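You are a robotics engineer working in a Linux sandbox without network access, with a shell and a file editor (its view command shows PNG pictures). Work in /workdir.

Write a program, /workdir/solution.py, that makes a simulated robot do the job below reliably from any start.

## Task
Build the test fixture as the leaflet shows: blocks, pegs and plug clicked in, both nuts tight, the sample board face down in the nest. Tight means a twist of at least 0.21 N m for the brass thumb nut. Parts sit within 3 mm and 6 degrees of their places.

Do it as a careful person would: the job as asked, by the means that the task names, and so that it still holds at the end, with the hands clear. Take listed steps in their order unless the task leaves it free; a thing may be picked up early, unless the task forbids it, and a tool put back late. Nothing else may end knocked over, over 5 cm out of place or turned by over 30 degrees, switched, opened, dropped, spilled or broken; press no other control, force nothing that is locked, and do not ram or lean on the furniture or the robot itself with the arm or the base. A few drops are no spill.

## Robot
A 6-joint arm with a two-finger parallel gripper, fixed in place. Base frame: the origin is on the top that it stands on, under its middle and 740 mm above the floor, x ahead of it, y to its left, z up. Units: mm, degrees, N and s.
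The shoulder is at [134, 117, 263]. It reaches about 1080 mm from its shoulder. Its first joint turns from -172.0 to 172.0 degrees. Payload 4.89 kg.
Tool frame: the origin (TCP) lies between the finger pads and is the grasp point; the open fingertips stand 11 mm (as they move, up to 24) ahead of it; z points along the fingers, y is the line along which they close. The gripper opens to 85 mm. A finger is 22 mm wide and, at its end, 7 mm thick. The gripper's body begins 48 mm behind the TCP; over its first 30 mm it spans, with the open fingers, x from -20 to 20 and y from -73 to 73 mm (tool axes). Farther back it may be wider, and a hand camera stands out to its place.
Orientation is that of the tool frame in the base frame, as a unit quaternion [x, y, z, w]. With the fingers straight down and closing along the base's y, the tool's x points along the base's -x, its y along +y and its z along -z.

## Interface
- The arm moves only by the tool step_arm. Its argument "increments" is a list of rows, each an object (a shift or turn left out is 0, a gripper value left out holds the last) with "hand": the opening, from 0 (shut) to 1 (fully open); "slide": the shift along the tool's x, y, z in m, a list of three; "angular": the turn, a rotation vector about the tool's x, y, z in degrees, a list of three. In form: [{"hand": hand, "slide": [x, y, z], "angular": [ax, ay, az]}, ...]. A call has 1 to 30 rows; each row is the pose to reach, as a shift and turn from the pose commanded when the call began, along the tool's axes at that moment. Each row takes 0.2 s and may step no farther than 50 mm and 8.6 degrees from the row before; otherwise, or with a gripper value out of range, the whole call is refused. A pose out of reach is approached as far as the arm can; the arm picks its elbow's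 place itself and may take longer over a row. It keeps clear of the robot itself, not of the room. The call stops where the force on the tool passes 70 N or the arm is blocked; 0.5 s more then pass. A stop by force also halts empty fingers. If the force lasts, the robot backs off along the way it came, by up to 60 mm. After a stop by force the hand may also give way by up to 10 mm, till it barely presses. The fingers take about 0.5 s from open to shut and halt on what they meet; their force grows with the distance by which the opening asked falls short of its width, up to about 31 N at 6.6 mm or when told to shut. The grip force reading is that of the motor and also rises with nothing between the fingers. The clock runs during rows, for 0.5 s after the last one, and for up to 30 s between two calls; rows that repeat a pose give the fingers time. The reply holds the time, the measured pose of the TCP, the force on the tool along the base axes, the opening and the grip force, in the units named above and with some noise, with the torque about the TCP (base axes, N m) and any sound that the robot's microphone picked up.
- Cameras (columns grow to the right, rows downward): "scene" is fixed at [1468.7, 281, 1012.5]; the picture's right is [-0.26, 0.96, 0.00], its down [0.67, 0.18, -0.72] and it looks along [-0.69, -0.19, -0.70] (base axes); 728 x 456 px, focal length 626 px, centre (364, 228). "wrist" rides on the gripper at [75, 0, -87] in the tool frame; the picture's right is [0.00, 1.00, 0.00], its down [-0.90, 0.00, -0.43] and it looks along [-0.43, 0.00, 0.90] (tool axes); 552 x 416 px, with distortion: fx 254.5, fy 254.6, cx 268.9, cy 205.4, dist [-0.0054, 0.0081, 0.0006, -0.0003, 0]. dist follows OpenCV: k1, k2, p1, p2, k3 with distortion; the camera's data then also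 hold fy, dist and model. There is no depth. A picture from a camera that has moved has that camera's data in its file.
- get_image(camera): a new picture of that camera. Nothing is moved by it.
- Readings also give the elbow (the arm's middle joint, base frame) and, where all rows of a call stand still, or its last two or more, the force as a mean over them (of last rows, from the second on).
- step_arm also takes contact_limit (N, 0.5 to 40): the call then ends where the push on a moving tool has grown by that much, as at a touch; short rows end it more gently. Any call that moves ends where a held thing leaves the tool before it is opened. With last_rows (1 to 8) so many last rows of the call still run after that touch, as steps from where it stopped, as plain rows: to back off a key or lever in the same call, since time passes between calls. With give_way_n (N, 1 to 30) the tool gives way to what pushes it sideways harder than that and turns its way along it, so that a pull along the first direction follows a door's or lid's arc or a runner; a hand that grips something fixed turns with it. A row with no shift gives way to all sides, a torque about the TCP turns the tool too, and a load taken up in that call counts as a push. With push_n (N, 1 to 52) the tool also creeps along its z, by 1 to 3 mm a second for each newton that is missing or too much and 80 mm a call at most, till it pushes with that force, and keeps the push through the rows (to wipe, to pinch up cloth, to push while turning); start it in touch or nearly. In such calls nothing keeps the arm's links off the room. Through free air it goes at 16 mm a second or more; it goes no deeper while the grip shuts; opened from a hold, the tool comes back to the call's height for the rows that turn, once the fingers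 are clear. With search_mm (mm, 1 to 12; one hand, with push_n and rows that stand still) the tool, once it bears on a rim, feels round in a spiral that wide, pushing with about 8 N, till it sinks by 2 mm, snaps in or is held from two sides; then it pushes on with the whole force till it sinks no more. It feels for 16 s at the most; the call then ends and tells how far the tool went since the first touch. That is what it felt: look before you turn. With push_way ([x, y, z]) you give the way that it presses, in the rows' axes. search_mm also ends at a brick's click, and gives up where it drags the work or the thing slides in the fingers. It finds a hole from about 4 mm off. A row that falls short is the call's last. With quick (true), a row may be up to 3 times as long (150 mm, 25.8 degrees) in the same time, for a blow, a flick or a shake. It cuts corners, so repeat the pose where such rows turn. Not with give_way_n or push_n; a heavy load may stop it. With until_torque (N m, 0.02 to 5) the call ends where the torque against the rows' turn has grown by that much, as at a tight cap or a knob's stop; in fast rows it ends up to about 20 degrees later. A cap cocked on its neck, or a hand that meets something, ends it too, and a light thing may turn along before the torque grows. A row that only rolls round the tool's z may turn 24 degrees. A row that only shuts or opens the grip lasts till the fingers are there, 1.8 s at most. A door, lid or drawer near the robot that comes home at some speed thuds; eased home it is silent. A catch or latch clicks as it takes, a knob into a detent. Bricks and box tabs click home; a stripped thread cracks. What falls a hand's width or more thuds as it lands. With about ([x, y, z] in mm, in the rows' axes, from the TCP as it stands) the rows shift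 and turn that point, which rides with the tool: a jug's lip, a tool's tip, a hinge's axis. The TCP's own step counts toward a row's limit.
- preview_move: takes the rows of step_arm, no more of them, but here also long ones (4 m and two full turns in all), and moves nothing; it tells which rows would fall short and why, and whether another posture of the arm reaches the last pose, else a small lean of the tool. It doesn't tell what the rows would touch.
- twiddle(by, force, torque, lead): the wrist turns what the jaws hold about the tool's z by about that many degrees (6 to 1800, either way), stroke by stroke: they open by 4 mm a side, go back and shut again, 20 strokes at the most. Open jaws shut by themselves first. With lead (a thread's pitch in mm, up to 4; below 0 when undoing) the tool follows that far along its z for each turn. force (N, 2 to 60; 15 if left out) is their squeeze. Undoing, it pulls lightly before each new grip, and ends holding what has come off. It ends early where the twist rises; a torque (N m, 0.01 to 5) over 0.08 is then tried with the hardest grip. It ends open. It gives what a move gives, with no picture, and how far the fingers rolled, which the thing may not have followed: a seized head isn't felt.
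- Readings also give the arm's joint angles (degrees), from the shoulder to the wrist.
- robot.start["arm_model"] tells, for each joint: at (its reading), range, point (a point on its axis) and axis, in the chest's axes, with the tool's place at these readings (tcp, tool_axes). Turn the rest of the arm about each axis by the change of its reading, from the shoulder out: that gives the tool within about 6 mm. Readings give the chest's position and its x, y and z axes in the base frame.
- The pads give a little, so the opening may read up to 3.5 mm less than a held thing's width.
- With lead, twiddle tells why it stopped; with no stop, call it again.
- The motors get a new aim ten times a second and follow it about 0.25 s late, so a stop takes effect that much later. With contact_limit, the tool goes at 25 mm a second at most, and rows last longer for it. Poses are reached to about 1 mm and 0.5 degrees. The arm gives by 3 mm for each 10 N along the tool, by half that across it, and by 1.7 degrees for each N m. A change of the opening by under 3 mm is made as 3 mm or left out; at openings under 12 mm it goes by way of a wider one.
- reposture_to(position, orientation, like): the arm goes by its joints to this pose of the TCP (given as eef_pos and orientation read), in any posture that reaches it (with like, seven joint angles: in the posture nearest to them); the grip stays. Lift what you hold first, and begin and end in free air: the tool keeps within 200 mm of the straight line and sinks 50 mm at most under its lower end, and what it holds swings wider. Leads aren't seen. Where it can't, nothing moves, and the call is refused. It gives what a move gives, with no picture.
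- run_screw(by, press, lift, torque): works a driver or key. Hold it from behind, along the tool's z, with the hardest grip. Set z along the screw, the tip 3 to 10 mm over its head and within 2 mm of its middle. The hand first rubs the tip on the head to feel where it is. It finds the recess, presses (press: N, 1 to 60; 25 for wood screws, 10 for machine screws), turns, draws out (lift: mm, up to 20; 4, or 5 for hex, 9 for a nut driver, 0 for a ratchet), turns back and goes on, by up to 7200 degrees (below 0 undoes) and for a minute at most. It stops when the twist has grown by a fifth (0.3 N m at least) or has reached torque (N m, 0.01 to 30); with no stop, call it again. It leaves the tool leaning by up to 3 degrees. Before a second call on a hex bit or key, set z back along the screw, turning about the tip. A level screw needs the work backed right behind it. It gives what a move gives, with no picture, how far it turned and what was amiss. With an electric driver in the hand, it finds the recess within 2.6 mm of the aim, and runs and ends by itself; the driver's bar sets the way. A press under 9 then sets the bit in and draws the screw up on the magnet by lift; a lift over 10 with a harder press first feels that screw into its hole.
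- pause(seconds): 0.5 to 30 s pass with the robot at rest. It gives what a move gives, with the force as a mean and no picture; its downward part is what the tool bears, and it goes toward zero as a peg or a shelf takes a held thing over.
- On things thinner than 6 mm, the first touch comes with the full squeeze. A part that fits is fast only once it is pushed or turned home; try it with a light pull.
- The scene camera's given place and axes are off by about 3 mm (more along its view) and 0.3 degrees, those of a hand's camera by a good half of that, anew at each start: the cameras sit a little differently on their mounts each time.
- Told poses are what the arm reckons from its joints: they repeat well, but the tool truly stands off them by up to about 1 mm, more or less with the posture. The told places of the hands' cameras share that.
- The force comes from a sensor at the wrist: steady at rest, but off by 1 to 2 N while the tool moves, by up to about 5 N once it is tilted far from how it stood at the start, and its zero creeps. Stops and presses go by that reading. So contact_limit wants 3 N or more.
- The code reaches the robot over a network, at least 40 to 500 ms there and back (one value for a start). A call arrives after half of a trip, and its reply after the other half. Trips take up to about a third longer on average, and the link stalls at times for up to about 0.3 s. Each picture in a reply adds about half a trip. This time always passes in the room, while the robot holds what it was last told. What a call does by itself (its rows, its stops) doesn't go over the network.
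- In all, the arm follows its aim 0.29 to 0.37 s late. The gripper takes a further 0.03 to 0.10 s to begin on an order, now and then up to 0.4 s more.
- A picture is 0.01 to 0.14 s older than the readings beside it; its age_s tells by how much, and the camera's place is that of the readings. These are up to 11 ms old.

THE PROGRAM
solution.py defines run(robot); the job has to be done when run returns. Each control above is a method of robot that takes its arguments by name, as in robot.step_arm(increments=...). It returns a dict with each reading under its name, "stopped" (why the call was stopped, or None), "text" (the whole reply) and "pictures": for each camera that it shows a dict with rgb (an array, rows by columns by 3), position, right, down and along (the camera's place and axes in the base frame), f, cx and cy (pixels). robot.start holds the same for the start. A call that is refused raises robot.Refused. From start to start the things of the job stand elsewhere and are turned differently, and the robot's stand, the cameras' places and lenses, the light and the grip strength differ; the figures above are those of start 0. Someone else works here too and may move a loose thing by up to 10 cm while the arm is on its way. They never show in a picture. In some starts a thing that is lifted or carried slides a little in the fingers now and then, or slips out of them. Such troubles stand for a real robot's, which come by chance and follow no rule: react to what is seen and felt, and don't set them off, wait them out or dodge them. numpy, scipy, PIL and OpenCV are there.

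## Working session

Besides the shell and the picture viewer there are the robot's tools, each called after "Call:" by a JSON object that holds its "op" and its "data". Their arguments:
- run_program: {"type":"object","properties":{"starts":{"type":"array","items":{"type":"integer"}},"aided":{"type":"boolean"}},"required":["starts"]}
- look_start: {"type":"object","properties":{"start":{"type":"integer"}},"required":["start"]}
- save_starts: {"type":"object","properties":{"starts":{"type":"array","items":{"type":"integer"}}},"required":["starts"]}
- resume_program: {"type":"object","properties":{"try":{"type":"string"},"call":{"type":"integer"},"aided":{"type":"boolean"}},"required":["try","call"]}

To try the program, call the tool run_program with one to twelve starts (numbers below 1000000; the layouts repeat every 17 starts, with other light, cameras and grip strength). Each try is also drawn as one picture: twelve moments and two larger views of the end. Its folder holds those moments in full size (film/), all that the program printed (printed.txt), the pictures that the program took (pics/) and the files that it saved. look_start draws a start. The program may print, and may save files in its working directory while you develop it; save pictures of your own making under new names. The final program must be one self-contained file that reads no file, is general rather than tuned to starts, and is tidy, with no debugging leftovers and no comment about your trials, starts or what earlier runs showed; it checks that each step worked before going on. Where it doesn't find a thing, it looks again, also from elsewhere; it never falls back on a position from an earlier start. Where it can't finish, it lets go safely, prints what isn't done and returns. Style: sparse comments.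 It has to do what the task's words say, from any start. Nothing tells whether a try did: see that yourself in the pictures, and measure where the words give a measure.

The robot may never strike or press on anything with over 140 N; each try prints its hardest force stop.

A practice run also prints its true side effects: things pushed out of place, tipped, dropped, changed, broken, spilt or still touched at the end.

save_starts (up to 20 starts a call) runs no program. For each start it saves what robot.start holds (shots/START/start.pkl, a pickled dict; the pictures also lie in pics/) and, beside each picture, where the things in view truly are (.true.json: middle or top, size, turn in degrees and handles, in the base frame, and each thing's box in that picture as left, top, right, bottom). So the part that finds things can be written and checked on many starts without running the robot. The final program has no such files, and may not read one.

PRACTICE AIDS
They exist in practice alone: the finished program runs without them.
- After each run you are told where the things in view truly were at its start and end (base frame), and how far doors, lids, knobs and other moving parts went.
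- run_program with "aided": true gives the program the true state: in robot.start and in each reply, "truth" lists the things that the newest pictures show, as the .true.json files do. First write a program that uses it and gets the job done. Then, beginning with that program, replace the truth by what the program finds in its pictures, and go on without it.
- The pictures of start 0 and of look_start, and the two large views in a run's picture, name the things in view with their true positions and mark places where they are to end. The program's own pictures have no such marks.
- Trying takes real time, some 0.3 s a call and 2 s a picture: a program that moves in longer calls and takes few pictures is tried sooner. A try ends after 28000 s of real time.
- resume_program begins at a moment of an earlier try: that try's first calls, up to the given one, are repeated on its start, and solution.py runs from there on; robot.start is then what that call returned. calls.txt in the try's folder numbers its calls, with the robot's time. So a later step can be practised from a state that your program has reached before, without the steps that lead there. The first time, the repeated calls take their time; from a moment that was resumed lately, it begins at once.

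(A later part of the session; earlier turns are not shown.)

Call:
{"op": "run_program", "data": {"starts": [107,112,113,114,115,116,117,118,119,120,121,122], "aided": true}}

```text
start 107: the program ran to its end; ended at 865 s after 365 calls; force stops 0; side effects: none; picture: runs/034_start107/film.png
truly, at the start (base frame, mm): nest plate middle [654.0, 379.0, 16.0], turned 73.0 degrees; green spring middle [662.0, 114.0, 19.0], turned 43.0 degrees; green spring middle [691.0, 141.0, 19.0], turned 43.0 degrees; green spring middle [720.0, 169.0, 19.0], turned 43.0 degrees; green spring middle [749.0, 196.0, 19.0], turned 43.0 degrees; sample board middle [227.0, -99.0, 19.0], turned -40.0 degrees; red probe block middle [437.0, -157.0, 23.0], turned 39.0 degrees; yellow probe block middle [496.0, -109.0, 23.0], turned 39.0 degrees; blue probe block middle [378.0, -205.0, 23.0], turned 39.0 degrees; coil coupler middle [407.0, -181.0, 19.0], turned 39.0 degrees; brass thumb nut middle [818.0, 191.0, 21.0], turned 43.0 degrees; brass thumb nut middle [784.0, 228.0, 21.0], turned 43.0 degrees; white guide peg middle [696.0, 77.0, 18.0], turned 43.0 degrees; white guide peg middle [725.0, 105.0, 18.0], turned 43.0 degrees; white guide peg middle [754.0, 132.0, 18.0], turned 43.0 degrees; white guide peg middle [783.0, 159.0, 18.0], turned 43.0 degrees
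truly, at the end (base frame, mm): nest plate middle [452.0, 70.0, 72.0], turned 45.0 degrees; green spring middle [361.0, 49.0, 45.0], turned 45.0 degrees; green spring middle [474.0, 162.0, 45.0], turned 45.0 degrees; sample board middle [453.0, 70.0, 71.0], turned 135.0 degrees; yellow probe block middle [444.0, 62.0, 43.0], turned 45.0 degrees; brass thumb nut middle [431.0, -21.0, 73.0], turned 20.0 degrees; brass thumb nut middle [474.0, 163.0, 73.0], turned 19.0 degrees; white guide peg middle [406.0, 74.0, 71.0], turned -135.0 degrees; white guide peg middle [457.0, 23.0, 71.0], turned -134.0 degrees; white guide peg middle [460.0, 105.0, 71.0], turned 136.0 degrees; white guide peg middle [499.0, 66.0, 71.0], turned -45.0 degrees; coding plug middle [540.0, 158.0, 47.0], turned 45.0 degrees; leaflet middle [290.0, 329.0, 133.0], turned 48.0 degrees
The fixture is built.

start 112: the program ran to its end; ended at 1072 s after 421 calls; force stops 0; side effects: none; picture: runs/034_start112/film.png
truly, at the start (base frame, mm): nest plate middle [625.0, 326.0, 16.0], turned 36.0 degrees; green spring middle [731.0, 171.0, 19.0], turned 46.0 degrees; green spring middle [759.0, 199.0, 19.0], turned 46.0 degrees; green spring middle [787.0, 228.0, 19.0], turned 46.0 degrees; green spring middle [815.0, 257.0, 19.0], turned 46.0 degrees; sample board middle [208.0, -147.0, 19.0], turned -58.0 degrees; red probe block middle [337.0, -210.0, 23.0], turned 63.0 degrees; yellow probe block middle [372.0, -142.0, 23.0], turned 63.0 degrees; blue probe block middle [302.0, -277.0, 23.0], turned 63.0 degrees; coil coupler middle [320.0, -243.0, 19.0], turned 63.0 degrees; brass thumb nut middle [883.0, 255.0, 21.0], turned 46.0 degrees; brass thumb nut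 middle [847.0, 290.0, 21.0], turned 46.0 degrees; white guide peg middle [767.0, 136.0, 18.0], turned 46.0 degrees; white guide peg middle [795.0, 164.0, 18.0], turned 46.0 degrees; white guide peg middle [822.0, 193.0, 18.0], turned 46.0 degrees; white guide peg middle [850.0, 222.0, 18.0], turned 46.0 degrees
truly, at the end (base frame, mm): nest plate middle [452.0, 70.0, 72.0], turned 45.0 degrees; sample board middle [452.0, 71.0, 71.0], turned 135.0 degrees; blue probe block middle [456.0, 74.0, 43.0], turned 45.0 degrees; brass thumb nut middle [431.0, -21.0, 73.0], turned 47.0 degrees; brass thumb nut middle [474.0, 163.0, 73.0], turned 19.0 degrees; white guide peg middle [406.0, 74.0, 71.0], turned 45.0 degrees; white guide peg middle [456.0, 24.0, 71.0], turned -135.0 degrees; white guide peg middle [460.0, 105.0, 71.0], turned 135.0 degrees; white guide peg middle [499.0, 66.0, 71.0], turned -45.0 degrees; coding plug middle [540.0, 158.0, 47.0], turned 45.0 degrees; leaflet middle [320.0, 336.0, 133.0], turned 39.0 degrees; probe block holder middle [338.0, -210.0, 7.0], turned 62.0 degrees; sample rest middle [208.0, -147.0, 7.0], turned 32.0 degrees; spring holder middle [808.0, 214.0, 7.0], turned 46.0 degrees
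The fixture is built.

start 113: the program ran to its end; ended at 883 s after 351 calls; force stops 0; side effects: none; picture: runs/034_start113/film.png
truly, at the start (base frame, mm): nest plate middle [306.0, -174.0, 16.0], turned 97.0 degrees; green spring middle [436.0, -335.0, 19.0], turned 92.0 degrees; green spring middle [435.0, -295.0, 19.0], turned 92.0 degrees; green spring middle [433.0, -255.0, 19.0], turned 92.0 degrees; green spring middle [432.0, -215.0, 19.0], turned 92.0 degrees; sample board middle [240.0, -713.0, 19.0], turned 10.0 degrees; red probe block middle [367.0, -775.0, 23.0], turned 99.0 degrees; yellow probe block middle [355.0, -700.0, 23.0], turned 99.0 degrees; blue probe block middle [379.0, -850.0, 23.0], turned 99.0 degrees; coil coupler middle [373.0, -812.0, 19.0], turned 99.0 degrees; brass thumb nut middle [481.0, -166.0, 21.0], turned 92.0 degrees; brass thumb nut middle [431.0, -168.0, 21.0], turned 92.0 degrees; white guide peg middle [486.0, -333.0, 18.0], turned 92.0 degrees; white guide peg middle [485.0, -293.0, 18.0], turned 92.0 degrees; white guide peg middle [483.0, -253.0, 18.0], turned 92.0 degrees; white guide peg middle [482.0, -213.0, 18.0], turned 92.0 degrees
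truly, at the end (base frame, mm): nest plate middle [320.0, -481.0, 72.0], turned 90.0 degrees; sample board middle [319.0, -480.0, 71.0], turned 179.0 degrees; brass thumb nut middle [370.0, -560.0, 73.0], turned 65.0 degrees; brass thumb nut middle [270.0, -400.0, 73.0], turned 65.0 degrees; white guide peg middle [284.0, -511.0, 71.0], turned 0.0 degrees; white guide peg middle [356.0, -511.0, 71.0], turned -90.0 degrees; white guide peg middle [301.0, -451.0, 71.0], turned -180.0 degrees; white guide peg middle [356.0, -451.0, 71.0], turned 0.0 degrees; coding plug middle [320.0, -356.0, 47.0], turned 90.0 degrees; leaflet middle [61.0, -604.0, 133.0], turned 98.0 degrees; sample rest middle [240.0, -713.0, 7.0], turned 100.0 degrees; spring holder middle [458.0, -249.0, 7.0], turned 92.0 degrees; probe block holder middle [367.0, -775.0, 7.0], turned 99.0 degrees
The fixture is built.

start 114: the program ran to its end; ended at 928 s after 378 calls; force stops 0; side effects: none; picture: runs/034_start114/film.png
truly, at the start (base frame, mm): nest plate middle [651.0, 398.0, 16.0], turned 50.0 degrees; green spring middle [711.0, 247.0, 19.0], turned 27.0 degrees; green spring middle [746.0, 265.0, 19.0], turned 27.0 degrees; green spring middle [782.0, 283.0, 19.0], turned 27.0 degrees; green spring middle [818.0, 301.0, 19.0], turned 27.0 degrees; sample board middle [271.0, -79.0, 19.0], turned -61.0 degrees; red probe block middle [393.0, -177.0, 23.0], turned 64.0 degrees; yellow probe block middle [427.0, -109.0, 23.0], turned 64.0 degrees; blue probe block middle [359.0, -245.0, 23.0], turned 64.0 degrees; coil coupler middle [376.0, -211.0, 19.0], turned 64.0 degrees; brass thumb nut middle [882.0, 277.0, 21.0], turned 27.0 degrees; brass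 thumb nut middle [860.0, 322.0, 21.0], turned 27.0 degrees; white guide peg middle [733.0, 202.0, 18.0], turned 27.0 degrees; white guide peg middle [769.0, 220.0, 18.0], turned 27.0 degrees; white guide peg middle [805.0, 238.0, 18.0], turned 27.0 degrees; white guide peg middle [840.0, 256.0, 18.0], turned 27.0 degrees
truly, at the end (base frame, mm): nest plate middle [452.0, 70.0, 72.0], turned 45.0 degrees; green spring middle [360.0, 49.0, 45.0], turned 45.0 degrees; green spring middle [474.0, 163.0, 45.0], turned 44.0 degrees; sample board middle [452.0, 71.0, 71.0], turned 136.0 degrees; brass thumb nut middle [431.0, -21.0, 73.0], turned 17.0 degrees; brass thumb nut middle [474.0, 163.0, 73.0], turned 18.0 degrees; white guide peg middle [406.0, 74.0, 71.0], turned 45.0 degrees; white guide peg middle [456.0, 24.0, 71.0], turned 135.0 degrees; white guide peg middle [460.0, 105.0, 71.0], turned 135.0 degrees; white guide peg middle [499.0, 66.0, 71.0], turned 135.0 degrees; coding plug middle [540.0, 158.0, 47.0], turned 45.0 degrees; leaflet middle [334.0, 278.0, 133.0], turned 45.0 degrees
The fixture is built.

start 115: the program ran to its end; ended at 1018 s after 444 calls; force stops 0; side effects: none; picture: runs/034_start115/film.png
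truly, at the start (base frame, mm): nest plate middle [674.0, 328.0, 16.0], turned 30.0 degrees; green spring middle [703.0, 166.0, 19.0], turned 47.0 degrees; green spring middle [730.0, 195.0, 19.0], turned 47.0 degrees; green spring middle [758.0, 224.0, 19.0], turned 47.0 degrees; green spring middle [785.0, 254.0, 19.0], turned 47.0 degrees; sample board middle [323.0, -110.0, 19.0], turned -83.0 degrees; red probe block middle [357.0, -249.0, 23.0], turned 40.0 degrees; yellow probe block middle [416.0, -200.0, 23.0], turned 40.0 degrees; blue probe block middle [299.0, -298.0, 23.0], turned 40.0 degrees; coil coupler middle [328.0, -273.0, 19.0], turned 40.0 degrees; brass thumb nut middle [854.0, 254.0, 21.0], turned 47.0 degrees; brass thumb nut middle [817.0, 288.0, 21.0], turned 47.0 degrees; white guide peg middle [740.0, 132.0, 18.0], turned 47.0 degrees; white guide peg middle [767.0, 161.0, 18.0], turned 47.0 degrees; white guide peg middle [794.0, 190.0, 18.0], turned 47.0 degrees; white guide peg middle [822.0, 219.0, 18.0], turned 47.0 degrees
truly, at the end (base frame, mm): nest plate middle [453.0, 71.0, 72.0], turned 45.0 degrees; green spring middle [361.0, 50.0, 45.0], turned 45.0 degrees; green spring middle [474.0, 163.0, 45.0], turned 45.0 degrees; sample board middle [453.0, 70.0, 71.0], turned 135.0 degrees; brass thumb nut middle [431.0, -21.0, 73.0], turned 20.0 degrees; brass thumb nut middle [474.0, 163.0, 73.0], turned -10.0 degrees; white guide peg middle [407.0, 75.0, 71.0], turned -45.0 degrees; white guide peg middle [457.0, 24.0, 71.0], turned -135.0 degrees; white guide peg middle [461.0, 105.0, 71.0], turned -45.0 degrees; white guide peg middle [500.0, 66.0, 71.0], turned 45.0 degrees; coding plug middle [540.0, 159.0, 47.0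], turned 45.0 degrees; leaflet middle [352.0, 252.0, 133.0], turned 38.0 degrees
The fixture is built.

start 116: the program ran to its end; ended at 933 s after 390 calls; force stops 0; side effects: none; picture: runs/034_start116/film.png
truly, at the start (base frame, mm): nest plate middle [632.0, 394.0, 16.0], turned 60.0 degrees; green spring middle [650.0, 205.0, 19.0], turned 25.0 degrees; green spring middle [686.0, 222.0, 19.0], turned 25.0 degrees; green spring middle [723.0, 239.0, 19.0], turned 25.0 degrees; green spring middle [759.0, 256.0, 19.0], turned 25.0 degrees; sample board middle [251.0, -43.0, 19.0], turned -39.0 degrees; red probe block middle [331.0, -139.0, 23.0], turned 38.0 degrees; yellow probe block middle [391.0, -92.0, 23.0], turned 38.0 degrees; blue probe block middle [271.0, -186.0, 23.0], turned 38.0 degrees; coil coupler middle [301.0, -163.0, 19.0], turned 38.0 degrees; brass thumb nut middle [823.0, 231.0, 21.0], turned 25.0 degrees; brass thumb nut middle [801.0, 276.0, 21.0], turned 25.0 degrees; white guide peg middle [671.0, 160.0, 18.0], turned 25.0 degrees; white guide peg middle [707.0, 177.0, 18.0], turned 25.0 degrees; white guide peg middle [744.0, 194.0, 18.0], turned 25.0 degrees; white guide peg middle [780.0, 211.0, 18.0], turned 25.0 degrees
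truly, at the end (base frame, mm): nest plate middle [452.0, 70.0, 72.0], turned 45.0 degrees; green spring middle [361.0, 50.0, 45.0], turned 46.0 degrees; green spring middle [545.0, 92.0, 45.0], turned 45.0 degrees; green spring middle [474.0, 163.0, 45.0], turned 45.0 degrees; sample board middle [452.0, 70.0, 71.0], turned 134.0 degrees; brass thumb nut middle [431.0, -21.0, 73.0], turned 18.0 degrees; brass thumb nut middle [474.0, 163.0, 73.0], turned 18.0 degrees; white guide peg middle [406.0, 75.0, 71.0], turned 45.0 degrees; white guide peg middle [457.0, 24.0, 71.0], turned -45.0 degrees; white guide peg middle [460.0, 105.0, 71.0], turned 45.0 degrees; white guide peg middle [499.0, 66.0, 71.0], turned 135.0 degrees; coding plug middle [540.0, 159.0, 47.0], turned 45.0 degrees; leaflet middle [320.0, 295.0, 133.0], turned 41.0 degrees
The fixture is built.

start 117: the program ran to its end; ended at 987 s after 431 calls; force stops 0; side effects: none; picture: runs/034_start117/film.png
truly, at the start (base frame, mm): nest plate middle [640.0, 324.0, 16.0], turned 44.0 degrees; green spring middle [636.0, 89.0, 19.0], turned 45.0 degrees; green spring middle [664.0, 118.0, 19.0], turned 45.0 degrees; green spring middle [693.0, 146.0, 19.0], turned 45.0 degrees; green spring middle [721.0, 174.0, 19.0], turned 45.0 degrees; sample board middle [238.0, -26.0, 19.0], turned -78.0 degrees; red probe block middle [320.0, -201.0, 23.0], turned 42.0 degrees; yellow probe block middle [376.0, -149.0, 23.0], turned 42.0 degrees; blue probe block middle [264.0, -252.0, 23.0], turned 42.0 degrees; coil coupler middle [292.0, -226.0, 19.0], turned 42.0 degrees; brass thumb nut middle [790.0, 171.0, 21.0], turned 45.0 degrees; brass thumb nut middle [755.0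, 207.0, 21.0], turned 45.0 degrees; white guide peg middle [671.0, 54.0, 18.0], turned 45.0 degrees; white guide peg middle [699.0, 82.0, 18.0], turned 45.0 degrees; white guide peg middle [728.0, 110.0, 18.0], turned 45.0 degrees; white guide peg middle [756.0, 138.0, 18.0], turned 45.0 degrees
truly, at the end (base frame, mm): nest plate middle [452.0, 70.0, 72.0], turned 45.0 degrees; green spring middle [361.0, 49.0, 45.0], turned 45.0 degrees; green spring middle [474.0, 162.0, 45.0], turned 45.0 degrees; sample board middle [453.0, 71.0, 71.0], turned 135.0 degrees; brass thumb nut middle [431.0, -21.0, 73.0], turned 20.0 degrees; brass thumb nut middle [474.0, 163.0, 73.0], turned 21.0 degrees; white guide peg middle [406.0, 74.0, 71.0], turned -46.0 degrees; white guide peg middle [456.0, 24.0, 71.0], turned -135.0 degrees; white guide peg middle [460.0, 105.0, 71.0], turned 135.0 degrees; white guide peg middle [499.0, 66.0, 71.0], turned -45.0 degrees; coding plug middle [540.0, 158.0, 47.0], turned 45.0 degrees; leaflet middle [334.0, 303.0, 133.0], turned 42.0 degrees
The fixture is built.

start 118: the program ran to its end; ended at 1069 s after 462 calls; force stops 0; side effects: none; picture: runs/034_start118/film.png
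truly, at the start (base frame, mm): nest plate middle [668.0, 325.0, 16.0], turned 61.0 degrees; green spring middle [666.0, 113.0, 19.0], turned 46.0 degrees; green spring middle [694.0, 141.0, 19.0], turned 46.0 degrees; green spring middle [722.0, 170.0, 19.0], turned 46.0 degrees; green spring middle [749.0, 199.0, 19.0], turned 46.0 degrees; sample board middle [278.0, -53.0, 19.0], turned -39.0 degrees; red probe block middle [390.0, -195.0, 23.0], turned 39.0 degrees; yellow probe block middle [449.0, -148.0, 23.0], turned 39.0 degrees; blue probe block middle [331.0, -243.0, 23.0], turned 39.0 degrees; coil coupler middle [360.0, -219.0, 19.0], turned 39.0 degrees; brass thumb nut middle [818.0, 199.0, 21.0], turned 46.0 degrees; brass thumb nut middle [782.0, 233.0, 21.0], turned 46.0 degrees; white guide peg middle [703.0, 78.0, 18.0], turned 46.0 degrees; white guide peg middle [730.0, 107.0, 18.0], turned 46.0 degrees; white guide peg middle [758.0, 136.0, 18.0], turned 46.0 degrees; white guide peg middle [785.0, 165.0, 18.0], turned 46.0 degrees
truly, at the end (base frame, mm): nest plate middle [452.0, 70.0, 72.0], turned 45.0 degrees; green spring middle [432.0, -21.0, 45.0], turned 45.0 degrees; green spring middle [360.0, 49.0, 45.0], turned 45.0 degrees; green spring middle [544.0, 92.0, 45.0], turned 45.0 degrees; green spring middle [474.0, 163.0, 45.0], turned 45.0 degrees; sample board middle [452.0, 69.0, 71.0], turned 135.0 degrees; brass thumb nut middle [431.0, -21.0, 73.0], turned 21.0 degrees; brass thumb nut middle [474.0, 163.0, 73.0], turned 21.0 degrees; white guide peg middle [406.0, 74.0, 71.0], turned -45.0 degrees; white guide peg middle [456.0, 24.0, 71.0], turned -135.0 degrees; white guide peg middle [460.0, 105.0, 71.0], turned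 135.0 degrees; white guide peg middle [499.0, 66.0, 71.0], turned -45.0 degrees; coding plug middle [540.0, 159.0, 47.0], turned 45.0 degrees; leaflet middle [301.0, 343.0, 133.0], turned 23.0 degrees
The fixture is built.

start 119: the program ran to its end; ended at 880 s after 355 calls; force stops 0; side effects: none; picture: runs/034_start119/film.png
truly, at the start (base frame, mm): nest plate middle [645.0, 337.0, 16.0], turned 25.0 degrees; green spring middle [683.0, 158.0, 19.0], turned 41.0 degrees; green spring middle [713.0, 184.0, 19.0], turned 41.0 degrees; green spring middle [743.0, 210.0, 19.0], turned 41.0 degrees; green spring middle [774.0, 236.0, 19.0], turned 41.0 degrees; sample board middle [284.0, -3.0, 19.0], turned -61.0 degrees; red probe block middle [318.0, -185.0, 23.0], turned 43.0 degrees; yellow probe block middle [374.0, -134.0, 23.0], turned 43.0 degrees; blue probe block middle [262.0, -236.0, 23.0], turned 43.0 degrees; coil coupler middle [290.0, -211.0, 19.0], turned 43.0 degrees; brass thumb nut middle [842.0, 229.0, 21.0], turned 41.0 degrees; brass thumb nut middle [810.0, 267.0, 21.0], turned 41.0 degrees; white guide peg middle [715.0, 120.0, 18.0], turned 41.0 degrees; white guide peg middle [745.0, 146.0, 18.0], turned 41.0 degrees; white guide peg middle [776.0, 172.0, 18.0], turned 41.0 degrees; white guide peg middle [806.0, 198.0, 18.0], turned 41.0 degrees
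truly, at the end (base frame, mm): nest plate middle [452.0, 70.0, 72.0], turned 45.0 degrees; sample board middle [451.0, 71.0, 71.0], turned 135.0 degrees; blue probe block middle [456.0, 74.0, 43.0], turned 45.0 degrees; brass thumb nut middle [431.0, -21.0, 73.0], turned 21.0 degrees; brass thumb nut middle [474.0, 163.0, 73.0], turned -38.0 degrees; white guide peg middle [406.0, 75.0, 71.0], turned 45.0 degrees; white guide peg middle [457.0, 24.0, 71.0], turned -135.0 degrees; white guide peg middle [460.0, 105.0, 71.0], turned 135.0 degrees; white guide peg middle [499.0, 66.0, 71.0], turned 135.0 degrees; coding plug middle [540.0, 158.0, 47.0], turned 45.0 degrees; sample rest middle [284.0, -3.0, 7.0], turned 29.0 degrees; probe block holder middle [318.0, -185.0, 7.0], turned 43.0 degrees; leaflet middle [306.0, 357.0, 133.0], turned 39.0 degrees; spring holder middle [764.0, 194.0, 7.0], turned 41.0 degrees
The fixture is built.

start 120: the program ran to its end; ended at 954 s after 423 calls; force stops 0; side effects: none; picture: runs/034_start120/film.png
truly, at the start (base frame, mm): nest plate middle [286.0, -156.0, 16.0], turned 87.0 degrees; green spring middle [441.0, -330.0, 19.0], turned 92.0 degrees; green spring middle [440.0, -290.0, 19.0], turned 92.0 degrees; green spring middle [439.0, -250.0, 19.0], turned 92.0 degrees; green spring middle [438.0, -210.0, 19.0], turned 92.0 degrees; sample board middle [262.0, -733.0, 19.0], turned 4.0 degrees; red probe block middle [390.0, -760.0, 23.0], turned 113.0 degrees; yellow probe block middle [360.0, -690.0, 23.0], turned 113.0 degrees; blue probe block middle [420.0, -830.0, 23.0], turned 113.0 degrees; coil coupler middle [405.0, -795.0, 19.0], turned 113.0 degrees; brass thumb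 nut middle [486.0, -161.0, 21.0], turned 92.0 degrees; brass thumb nut middle [436.0, -163.0, 21.0], turned 92.0 degrees; white guide peg middle [491.0, -328.0, 18.0], turned 92.0 degrees; white guide peg middle [490.0, -288.0, 18.0], turned 92.0 degrees; white guide peg middle [489.0, -248.0, 18.0], turned 92.0 degrees; white guide peg middle [488.0, -208.0, 18.0], turned 92.0 degrees
truly, at the end (base frame, mm): nest plate middle [320.0, -481.0, 72.0], turned 90.0 degrees; green spring middle [370.0, -560.0, 45.0], turned 98.0 degrees; sample board middle [320.0, -480.0, 71.0], turned 180.0 degrees; brass thumb nut middle [370.0, -560.0, 73.0], turned 66.0 degrees; brass thumb nut middle [270.0, -400.0, 73.0], turned 65.0 degrees; white guide peg middle [285.0, -511.0, 71.0], turned 90.0 degrees; white guide peg middle [356.0, -511.0, 71.0], turned -90.0 degrees; white guide peg middle [302.0, -451.0, 71.0], turned -180.0 degrees; white guide peg middle [356.0, -451.0, 71.0], turned 0.0 degrees; coding plug middle [320.0, -356.0, 47.0], turned 90.0 degrees; leaflet middle [86.0, -538.0, 133.0], turned 97.0 degrees; sample rest middle [262.0, -733.0, 7.0], turned 94.0 degrees; spring holder middle [464.0, -244.0, 7.0], turned 92.0 degrees; probe block holder middle [390.0, -760.0, 7.0], turned 113.0 degrees
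The fixture is built.

start 121: the program ran to its end; ended at 891 s after 370 calls; force stops 0; side effects: none; picture: runs/034_start121/film.png
truly, at the start (base frame, mm): nest plate middle [622.0, 418.0, 16.0], turned 53.0 degrees; green spring middle [710.0, 179.0, 19.0], turned 63.0 degrees; green spring middle [728.0, 215.0, 19.0], turned 63.0 degrees; green spring middle [746.0, 251.0, 19.0], turned 63.0 degrees; green spring middle [764.0, 286.0, 19.0], turned 63.0 degrees; sample board middle [205.0, -106.0, 19.0], turned -22.0 degrees; red probe block middle [302.0, -199.0, 23.0], turned 64.0 degrees; yellow probe block middle [335.0, -131.0, 23.0], turned 64.0 degrees; blue probe block middle [269.0, -268.0, 23.0], turned 64.0 degrees; coil coupler middle [286.0, -234.0, 19.0], turned 64.0 degrees; brass thumb nut middle [830.0, 306.0, 21.0], turned 63.0 degrees; brass thumb nut middle [785.0, 328.0, 21.0], turned 63.0 degrees; white guide peg middle [754.0, 157.0, 18.0], turned 63.0 degrees; white guide peg middle [772.0, 192.0, 18.0], turned 63.0 degrees; white guide peg middle [790.0, 228.0, 18.0], turned 63.0 degrees; white guide peg middle [808.0, 264.0, 18.0], turned 63.0 degrees
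truly, at the end (base frame, mm): nest plate middle [452.0, 70.0, 72.0], turned 45.0 degrees; green spring middle [361.0, 49.0, 45.0], turned 45.0 degrees; green spring middle [544.0, 91.0, 45.0], turned 45.0 degrees; green spring middle [474.0, 163.0, 45.0], turned 45.0 degrees; sample board middle [452.0, 70.0, 71.0], turned 135.0 degrees; yellow probe block middle [444.0, 62.0, 43.0], turned 45.0 degrees; brass thumb nut middle [431.0, -21.0, 73.0], turned 52.0 degrees; brass thumb nut middle [474.0, 163.0, 73.0], turned 20.0 degrees; white guide peg middle [406.0, 74.0, 71.0], turned 45.0 degrees; white guide peg middle [457.0, 23.0, 71.0], turned -135.0 degrees; white guide peg middle [460.0, 105.0, 71.0], turned 135.0 degrees; white guide peg middle [499.0, 66.0, 71.0], turned 135.0 degrees; coding plug middle [540.0, 158.0, 47.0], turned 45.0 degrees; leaflet middle [301.0, 321.0, 133.0], turned 61.0 degrees
The fixture is built.

start 122: the program ran to its end; ended at 1129 s after 483 calls; force stops 1, the hardest at 70 N; side effects: none; picture: runs/034_start122/film.png
truly, at the start (base frame, mm): nest plate middle [621.0, 417.0, 16.0], turned 65.0 degrees; green spring middle [715.0, 164.0, 19.0], turned 61.0 degrees; green spring middle [734.0, 199.0, 19.0], turned 61.0 degrees; green spring middle [754.0, 234.0, 19.0], turned 61.0 degrees; green spring middle [773.0, 269.0, 19.0], turned 61.0 degrees; sample board middle [271.0, -117.0, 19.0], turned -23.0 degrees; red probe block middle [363.0, -210.0, 23.0], turned 46.0 degrees; yellow probe block middle [416.0, -156.0, 23.0], turned 46.0 degrees; blue probe block middle [310.0, -265.0, 23.0], turned 46.0 degrees; coil coupler middle [337.0, -238.0, 19.0], turned 46.0 degrees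; brass thumb nut middle [840.0, 285.0, 21.0], turned 61.0 degrees; brass thumb nut middle [796.0, 310.0, 21.0], turned 61.0 degrees; white guide peg middle [758.0, 140.0, 18.0], turned 61.0 degrees; white guide peg middle [778.0, 175.0, 18.0], turned 61.0 degrees; white guide peg middle [797.0, 210.0, 18.0], turned 61.0 degrees; white guide peg middle [817.0, 244.0, 18.0], turned 61.0 degrees
truly, at the end (base frame, mm): nest plate middle [453.0, 71.0, 72.0], turned 45.0 degrees; green spring middle [360.0, 50.0, 45.0], turned 10.0 degrees; green spring middle [545.0, 92.0, 45.0], turned 45.0 degrees; green spring middle [474.0, 163.0, 45.0], turned 36.0 degrees; sample board middle [453.0, 70.0, 71.0], turned 135.0 degrees; brass thumb nut middle [431.0, -21.0, 73.0], turned 10.0 degrees; brass thumb nut middle [474.0, 163.0, 73.0], turned 18.0 degrees; white guide peg middle [405.0, 76.0, 72.0], turned -135.0 degrees; white guide peg middle [456.0, 24.0, 71.0], turned 135.0 degrees; white guide peg middle [460.0, 106.0, 72.0], turned -45.0 degrees; white guide peg middle [499.0, 66.0, 71.0], turned 44.0 degrees; coding plug middle [540.0, 158.0, 47.0], turned 45.0 degrees; leaflet middle [281.0, 320.0, 133.0], turned 46.0 degrees
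The fixture is built.
```

```bash
cd /workdir && cat src/c_eye.py src/d_find.py
```

```text
# ---------------------------------------------------------------- seeing

# hue from, hue to, saturation from, saturation to, least brightness (the table has 1)
COLOURS = {
    'base': (84, 128, 0.1, 1, 0.3), 'pink': (305, 358, 0.08, 0.6, 0.4), 'face': (42, 84, 0.06, 0.6, 0.55),
    'red': (352, 380, 0.33, 1, 0.3), 'yellow': (36, 64, 0.33, 1, 0.5), 'blue': (200, 245, 0.2, 1, 0.2),
    'orange': (16, 38, 0.25, 1, 0.5), 'plug': (250, 295, 0.15, 1, 0.2), 'spring': (116, 175, 0.1, 1, 0.15),
    'nut': (30, 66, 0.1, 1, 0.15),
}


def tint_of(images):
    """The colour in which a camera shows the grey table."""
    pixels = np.vstack([image.reshape(-1, 3)[::7] for image in images]).astype(np.float32)
    pixels = pixels[(pixels.min(axis=1) > 75) & (pixels.max(axis=1) < 245)]
    chroma = pixels / pixels.mean(axis=1, keepdims=True)
    cast = np.median(chroma, axis=0)
    for _ in range(3):
        grey = norm(chroma - cast, axis=1) < 0.08
        cast = np.median(chroma[grey], axis=0)
    return cast * np.median(pixels[grey])


class View:
    """One picture with its camera."""

    def __init__(self, picture, tool=None, opening=0.0):
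        self.rgb, self.tool = picture['rgb'], tool
        u, _, vt = np.linalg.svd(np.array([picture['right'], picture['down'], picture['along']]).T)
        self.told = shift(*picture['position'])
        self.told[:3, :3] = u @ vt
        self.focal = np.array([picture['f'], picture.get('fy', picture['f'])])
        self.centre = np.array([picture['cx'], picture['cy']])
        self.dist = picture.get('dist', [0] * 5)
        self.smooth = cv2.GaussianBlur(self.rgb.astype(np.float32), (0, 0), 0.6)
        self.correct(np.zeros(6))
        self.balance(tint_of([self.rgb]) if tool is None else np.full(3, 160.0))
        self.free, self.tops = np.zeros((2, *self.rgb.shape[:2]), np.uint8)
        self.free[4:-4, 4:-4], self.plate = 1, None
        if tool is not None:
            for box in finger_boxes(opening) + [((-20, -40, -75), (20, 40, -48))]:
                corners = np.array(list(product(*zip(*box))))
                self.paint(self.free, apply(tool, np.maximum(corners, (-99, -99, -80))), 0, 2)

    def correct(self, six):
        self.pose = self.told @ nudge(six)

    def balance(self, tint):
        self.hsv = cv2.cvtColor((self.smooth / tint).astype(np.float32), cv2.COLOR_RGB2HSV)
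        self.tint, self.fields = tint, {}

    def paint(self, mask, points, value, margin):
        points = points[apply(inv(self.pose), points)[:, 2] > 5]
        if len(points):
            hull = cv2.convexHull(np.round(self.project(points)).astype(np.int32))
            cv2.fillConvexPoly(mask, hull, value)
            cv2.polylines(mask, [hull], True, value, 2 * margin + 1)

    def project(self, points):
        local = (np.asarray(points, float) - self.pose[:3, 3]) @ self.pose[:3, :3]
        x, y = np.moveaxis(local[..., :2] / np.maximum(local[..., 2:], 1.0), -1, 0)
        k1, k2, p1, p2, k3 = self.dist
        r2 = np.minimum(x * x + y * y, 4)
        gain = 1 + r2 * (k1 + r2 * (k2 + r2 * k3))
        return np.stack([x * gain + 2 * p1 * x * y + p2 * (r2 + 2 * x * x),
                         y * gain + p1 * (r2 + 2 * y * y) + 2 * p2 * x * y], axis=-1) * self.focal + self.centre

    @staticmethod
    def pick(image, pixels, mode=cv2.INTER_LINEAR):
        pixels = np.clip(np.atleast_3d(pixels.T).T if pixels.ndim == 2 else pixels, -9, 9999).astype(np.float32)
        return cv2.remap(image, pixels, None, mode)

    def shows(self, pixels):
        u, v = np.moveaxis(np.clip(np.round(pixels), 0, np.array(self.free.shape[::-1]) - 1).astype(int), -1, 0)
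        return self.free[v, u] > 0

    def field(self, colour):
        if colour not in self.fields:
            hue, saturation, value = np.moveaxis(self.hsv, -1, 0)
            if colour == 'dark':
                mask = np.clip((0.88 - value) / 0.16, 0, 1) * ((saturation < 0.25) | (value < 0.4))
            elif colour == 'black':
                mask = np.clip((0.62 - value) / 0.15, 0, 1) * ((saturation < 0.2) | (value < 0.3))
            elif colour == 'back':
                mask = self.field('dark') * self.unlike_plate()
            elif colour in ('white', 'grey'):
                pale = (saturation < 0.1) & (value > 0.55)
                table = (pale * self.free * (1 - self.tops)).astype(np.float32)
                brighter = value * cv2.blur(table, (91, 91)) / (cv2.blur(value * table, (91, 91)) + 0.01)
                if colour == 'white':
                    mask = pale * np.where(self.tops, value > 0.75, np.clip((brighter - 1.05) / 0.1, 0, 1))
                else:
                    mask = pale * np.where(self.tops, 1, 0.5 + np.clip(np.abs(brighter - 1) / 0.2, 0, 0.5))
            else:
                h0, h1, s0, s1, v0 = COLOURS[colour]
                mask = ((hue - h0) % 360 <= h1 - h0) & (saturation >= s0) & (saturation <= s1) & (value >= v0)
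            self.fields[colour] = mask.astype(np.float32)
        return self.fields[colour]

    def unlike_plate(self):
        """The board's back is as dark as the plate, but less blue."""
        pixels = self.project(apply(self.plate, oblong(170, 116, PLATE_THICK, 0)[:, :3])) if self.plate is not None else None
        if pixels is None or self.shows(pixels).sum() < 25:
            return 1
        dark = cv2.GaussianBlur(self.smooth / self.tint * self.field('dark')[..., None], (0, 0), 1.5).astype(np.float32)
        blue = dark[..., 2] / (dark[..., :2].mean(axis=2) + 0.001)
        return np.clip((np.median(self.pick(blue, pixels[self.shows(pixels)][None])) - 0.017 - blue) / 0.02, 0, 1)

    def votes(self, colour):
        """1 where the colour is, -1 where it is not, 0 where the view is hidden."""
        if (colour,) not in self.fields:
            self.fields[colour, ] = cv2.GaussianBlur((2 * self.field(colour) - 1) * self.free, (0, 0), 1.0)
        return self.fields[colour, ]

    def grain(self):
        """Where edges run and which way, as the cosine and sine of twice their angle."""
        if 'grain' not in self.fields:
            smooth = cv2.GaussianBlur(self.smooth, (0, 0), 0.6)
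            gx, gy = (cv2.Sobel(smooth, cv2.CV_32F, k, 1 - k, scale=1 / 8) for k in (1, 0))
            xx, yy, xy = (gx * gx).sum(axis=2), (gy * gy).sum(axis=2), (gx * gy).sum(axis=2)
            gain = self.free / (cv2.dilate(xx + yy, np.ones((5, 5))) + 12)
            self.fields['grain'] = cv2.GaussianBlur(np.dstack([(yy - xx) * gain, -2 * xy * gain]), (0, 0), 0.7)
        return self.fields['grain']

    def expect(self, things):
        """Notes where the tops of trays, base and plate show, and hides the other known things."""
        prisms = [(pose, name in SUPPORTS and k == 0, solid) for name, pose in things.items() if name not in FIXED
                  for k, solid in enumerate(SHAPES[kind_of(name)])]
        labels = np.zeros_like(self.free)
        for pose, top, (x, y, z0, z1, lx, ly, round_) in sorted(prisms, key=lambda row: row[0][2, 3] + row[2][3]):
            rim = (ring(lx, 0, 0, x, y) if round_ else oblong(lx, ly, 0, 0, x, y))[:, :3]
            points = apply(pose, np.vstack([rim + (0, 0, z) for z in (z0, z1)[top:]]))
            self.paint(labels, points, *((1, 0) if top else (2, 2)))
        self.free[labels == 2] = 0
        self.tops, self.plate, self.fields = cv2.erode(np.minimum(labels, 1), np.ones((5, 5))), things.get('plate'), {}

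    def share(self, colour, points):
        """The share of those points in sight that have the colour, and the share that are in sight."""
        pixels = self.project(points)
        seen = self.shows(pixels)
        if not seen.any():
            return 0.0, 0.0
        return self.pick(self.field(colour), pixels[seen][None]).mean(), seen.mean()

    def edges(self, model, reach):
        """For outline points (place, tangent, wall): the nearest edges, their normals and which are usable."""
        place, tangent, wall = model[:, :3], model[:, 3:6], model[:, 6:9]
        pixels = self.project(place)
        along = self.project(place + 0.5 * tangent) - pixels
        along /= norm(along, axis=1, keepdims=True) + 1e-9
        across = along[:, ::-1] * (-1, 1)
        offsets = np.arange(-reach - 1, reach + 1.01, 0.25)
        line = pixels[:, None] + offsets[:, None] * across[:, None]
        profile = sum(self.pick(self.smooth, line + k * along[:, None], cv2.INTER_CUBIC) for k in (-1, 0, 1)) / 3
        slope, offsets = norm(profile[:, 6:] - profile[:, :-6], axis=2), offsets[3:-3]
        inner = slope[:, 1:-1]
        peaks = inner * (inner >= slope[:, :-2]) * (inner > slope[:, 2:])
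        k = 1 + np.argmax(peaks * np.exp(-0.5 * (offsets[1:-1] / reach) ** 2), axis=1)
        rows = np.arange(len(k))
        a, b, c = slope[rows, k - 1], slope[rows, k], slope[rows, k + 1]
        found = offsets[k] + 0.25 * np.clip(0.5 * (a - c) / np.minimum(a - 2 * b + c, -1e-6), -1, 1)
        facing = (np.cross(wall, tangent) * (self.pose[:3, 3] - place)).sum(axis=1) > 0
        width = np.abs(((self.project(place + wall) - pixels) * across).sum(axis=1))
        usable = self.shows(pixels) & ~(facing & (width > 0.6) & (width < 3.5))
        return pixels + found[:, None] * across, across, usable, usable & (peaks.max(axis=1) > 8)


def outline(corners, z, wall, spacing=4.0):
    """Points on a level polygon, anticlockwise round solids and clockwise round holes."""
    rows = []
    for a, b in zip(np.array(corners, float), np.roll(corners, -1, axis=0)):
        length = norm(b - a)
        for t in np.linspace(1.5, length - 1.5, max(3, int(length / spacing))) / length:
            rows.append([*(a + t * (b - a)), z, *((b - a) / length), 0, 0, 0, -wall])
    return np.array(rows)


def oblong(lx, ly, z, wall, x=0.0, y=0.0, hole=False, spacing=4.0):
    corners = np.array([(-1, -1), (1, -1), (1, 1), (-1, 1)]) * (lx / 2, ly / 2) + (x, y)
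    return outline(corners[::-1] if hole else corners, z, wall, spacing)


def ring(diameter, z, wall, x=0.0, y=0.0, hole=False, count=20):
    angle = np.arange(count) * 2 * np.pi / count
    c, s, way, one = np.cos(angle), np.sin(angle), -1 if hole else 1, np.ones(count)
    return np.c_[x + c * diameter / 2, y + s * diameter / 2, z * one, -s * way, c * way, 0 * one,
                 0 * one, 0 * one, -wall * one]


def posed(pose, model):
    return np.c_[apply(pose, model[:, :3]), model[:, 3:6] @ pose[:3, :3].T, model[:, 6:9] @ pose[:3, :3].T]


def fit(views, build, x, reaches=(6, 3, 2, 2), stiffness=0.03):
    """Fits the parameters of build(x), an outline, to the views; also gives the share of it that matches."""
    for reach in reaches:
        model = build(x)
        found = [view.edges(model, reach) for view in views]

        def misses(x):
            place = build(x)[:, :3]
            return np.concatenate([((view.project(place[good]) - pixels[good]) * across[good]).sum(axis=1)
                                   for view, (pixels, across, _, good) in zip(views, found)])

        x = least_squares(lambda x: np.r_[misses(x), stiffness * x], x, loss='cauchy', f_scale=0.2 * reach,
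                          max_nfev=25).x
    usable = sum(entry[2].sum() for entry in found)
    return x, (np.abs(misses(x)) < 0.7).sum() / max(usable, 12)


def fit_flat(views, model, pose, **options):
    """Refines a pose by sliding and turning it on a level."""
    def moved(x):
        return flat(*(pose[:2, 3] + x[:2]), x[2]) @ shift(*-pose[:2, 3]) @ pose

    x, quality = fit(views, lambda x: posed(moved(x), model), np.zeros(3), **options)
    return moved(x), quality


def top_view(views, colour, frame, size, z, cell):
    """A map of the colour on a level: 1 where it is, -1 where it is not, 0 where no view shows the place."""
    x, y = np.meshgrid(*(np.arange(-(half // cell), half // cell + 1) * cell for half in np.array(size) / 2))
    points = apply(frame, np.stack([x, y, 0 * x], axis=-1))
    points[..., 2] = z
    result, steepest = np.zeros(x.shape, np.float32), np.zeros(x.shape)
    for view in views:
        pixels, ray = view.project(points), view.pose[:3, 3] - points
        steep = ray[..., 2] / norm(ray, axis=-1) ** 2 * view.shows(pixels)
        result = np.where(steep > steepest, 2 * view.pick(view.field(colour), pixels) - 1, result)
        steepest = np.maximum(steepest, steep)
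    return result


def match(views, pattern, frame, size, yaws, cell=2.0, allowed=None):
    """The best place of a pattern in an area round the frame, and its score from -1 to 1.

    A pattern lists (colour, height, weight, lx, ly, x, y): oblongs that should or should not have a colour.
    """
    half = int(max(np.hypot(abs(x) + lx / 2, abs(y) + ly / 2) for *_, lx, ly, x, y in pattern) / cell) + 2
    gx, gy = np.meshgrid(*[np.arange(-half, half + 1) * cell] * 2)
    stamps = {}
    for colour, z, weight, lx, ly, x, y in pattern:
        stamp = stamps.setdefault((colour, z), np.zeros(gx.shape, np.float32))
        stamp[(np.abs(gx - x) <= lx / 2) & (np.abs(gy - y) <= ly / 2)] = weight
    total = sum(np.abs(stamp).sum() for stamp in stamps.values())
    padded = np.array(size) + 2 * half * cell
    maps = {key: top_view(views, key[0], frame, padded, key[1], cell) for key in stamps}
    best, place = -2.0, None
    for yaw in yaws:
        spin = cv2.getRotationMatrix2D((half, half), -float(yaw), 1)
        score = sum(cv2.matchTemplate(maps[key], cv2.warpAffine(stamp, spin, stamp.shape), cv2.TM_CCORR)
                    for key, stamp in stamps.items()) / total
        x, y = np.meshgrid(*((np.arange(n) - n // 2) * cell for n in score.shape[::-1]))
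        if allowed is not None:
            score[~allowed(apply(frame, np.stack([x, y, 0 * x], axis=-1)))] = -1
        k = np.unravel_index(np.argmax(score), score.shape)
        if score[k] > best:
            best, place = score[k], frame @ flat(x[k], y[k], yaw)
    return flat(*place[:2, 3], yaw_of(place)), best


# ---------------------------------------------------------------- finding the things

def patch(colour, z, lx, ly, border=12):
    return [(colour, z, -1, lx + 2 * border, ly + 2 * border, 0, 0), (colour, z, 1, lx, ly, 0, 0)]


def board_pattern(face_up, z):
    side = 1 if face_up else -1
    colour = 'face' if face_up else 'back'
    pattern = [(colour, z, -1, 104, 76, 0, 0), (colour, z, 1.5, 51, 56, -16.3, 0), (colour, z, 1.5, 33, 39, 25.6, 8.5 * side)]
    if face_up:
        pattern += [('face', z, 0, 27, 38, 26.5, 8.5), ('dark', z + 4, 2, 25, 36, 26.5, 8.5),
                    ('dark', z + 4, -2, 14, 24, 26.5, 8.5), ('dark', z + 4, 2, 12, 16, 3.7, -20.3)]
    return pattern


BOARD_CORNERS = [(-42, -28), (9.3, -28), (9.3, -11), (42, -11), (42, 28), (-42, 28)]
PATTERNS = {
    'board': board_pattern(True, TRAY_TOP + 4),
    'base': patch('base', BASE_TOP, 250, 155),
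    'spring tray': patch('pink', 13, 220, 100),
    'block tray': patch('pink', TRAY_TOP, 200, 70),
    'plate': patch('dark', PLATE_THICK, 190, 130) + [('dark', PLATE_THICK, 0, 130, 66, 0, 0),
                                                     ('orange', 26, 12, 12, 28, 50, -7)],
}
OUTLINES = {
    'board': outline(BOARD_CORNERS, 2, 4, 3),
    'back': outline([(-41.4, 27.4), (39.2, 27.4), (39.2, -9.4), (9.3, -9.4), (9.3, -27.4), (-41.4, -27.4)], -2, -4, 3),
    'base': np.vstack([oblong(250, 155, BASE_TOP, 12, spacing=12)]
                      + [oblong(lx, ly, BASE_TOP, 0, x, y, True, 3) for x, y, lx, ly in SLOTS.values()]),
    'spring tray': oblong(220, 100, 13, 13),
    'block tray': oblong(200, 70, TRAY_TOP, TRAY_TOP),
    'leaflet': oblong(420, 300, 0, 0, 0, 150, spacing=10),
    'plate': np.vstack([oblong(190, 130, PLATE_THICK, PLATE_THICK, spacing=6),
                        oblong(45.7, 56.6, PLATE_THICK, PLATE_THICK, -11.45, 0, True)]
                       + [oblong(8.6, 8.6, PLATE_THICK, 0, x, y, True) for x, y in SOCKETS]
                       + [ring(9.3, PLATE_THICK, 0, x, y, True, 10) for x in (-80, 80) for y in (-50, 50)]),
}
LEAST_SCORE = {'spring tray': 0.3, 'block tray': 0.3, 'plate': 0.6, 'board': 0.55}

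# a part's colour, and the radius and heights of a core that shows it
CORES = {'red': ('red', 3, 4, 12), 'yellow': ('yellow', 3, 4, 12), 'blue': ('blue', 3, 4, 12),
         'coupler': ('orange', 4, 15, 17), 'plug': ('plug', 5, 12, 30), 'spring': ('spring', 4, 10, 20),
         'peg': ('white', 3, 8, 14), 'nut': ('nut', 8, 8, 14)}


def core(name):
    _, radius, low, high = CORES[kind_of(name)]
    return np.vstack([ring(2 * radius, z, 0, count=8)[:, :3] for z in np.linspace(low, high, 3)])


def find_base(views, frame, size):
    """The base's pose; its slots tell which end is which."""
    pose, score = match(views, PATTERNS['base'], frame, size, range(0, 180, 3), 3.0)
    slots = [(x, y + dy, BASE_TOP) for x, y, _, _ in SLOTS.values() for dy in (-8, -4, 0, 4, 8)]

    def shade(candidate):
        total = 0
        for view in views:
            pixels = view.project(apply(candidate, slots))
            total += np.where(view.shows(pixels), view.pick(view.hsv[..., 2], pixels[None])[0], 1).sum()
        return total

    fitted = [fit_flat(views, OUTLINES['base'], pose @ turn('z', a))[0] for a in (0, 180)]
    return min(fitted, key=shade), score


def calibrate(views, base):
    """The base's pose and the hand camera's error on its mount, from views of the base all round."""
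    def build(x):
        for view in views:
            view.correct(x[3:])
        return posed(base @ flat(*x[:3]), OUTLINES['base'])

    def pixels_in(view):
        rough = match([view], PATTERNS['base'], base, (50, 50), (0,))[0]
        x = fit([view], lambda x: posed(rough @ flat(*x), OUTLINES['base']), np.zeros(4), reaches=(8, 6, 3, 2))[0]
        return view.project(apply(rough @ flat(*x), OUTLINES['base'][:, :3]))

    def misses(x):
        place = build(x)[:, :3]
        return np.concatenate([0.3 * x] + [(view.project(place) - pixels)[view.shows(pixels)].ravel()
                                           for view, pixels in zip(views, seen)])

    x = np.zeros(9)
    for _ in range(2):
        seen = [pixels_in(view) for view in views]
        x = least_squares(misses, x, loss='soft_l1').x
    x, quality = fit(views, build, x, reaches=(4, 3, 2, 2), stiffness=0.3)
    return base @ flat(*x[:3]), x[3:], quality


def find_leaflet(views, base):
    """Looks behind the base for an outline that is brighter inside than outside."""
    rim = oblong(420, 300, 0, 0, 0, 150, spacing=36)
    outward = np.cross(rim[:, 3:6], (0, 0, 1))
    best = np.array([0.0, 220.0, 0.0])
    for span, counts, reach in (((200, 150, 40), (21, 25, 21), 9), ((24, 14, 6), (9, 9, 9), 4)):
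        tries = best + np.array(list(product(*(np.linspace(-s, s, n) for s, n in zip(span, counts)))))
        poses = np.array([base @ flat(*at) for at in tries]) @ EASEL
        score = 0
        for view in views:
            inner, outer = (view.project((rim[:, :3] + side * reach * outward) @ poses[:, :3, :3].transpose(0, 2, 1)
                                         + poses[:, None, :3, 3]) for side in (-1, 1))
            bright = view.hsv[..., 2] * (1 - view.hsv[..., 1])
            step = np.clip(view.pick(bright, inner) - np.maximum(view.pick(bright, outer), 0.95), -0.1, 0.15)
            score = score + (step * view.shows(inner) * view.shows(outer)).sum(axis=1)
        best = tries[np.argmax(score)]
    return fit_flat(views, OUTLINES['leaflet'], poses[np.argmax(score)], reaches=(4, 3, 2))
```

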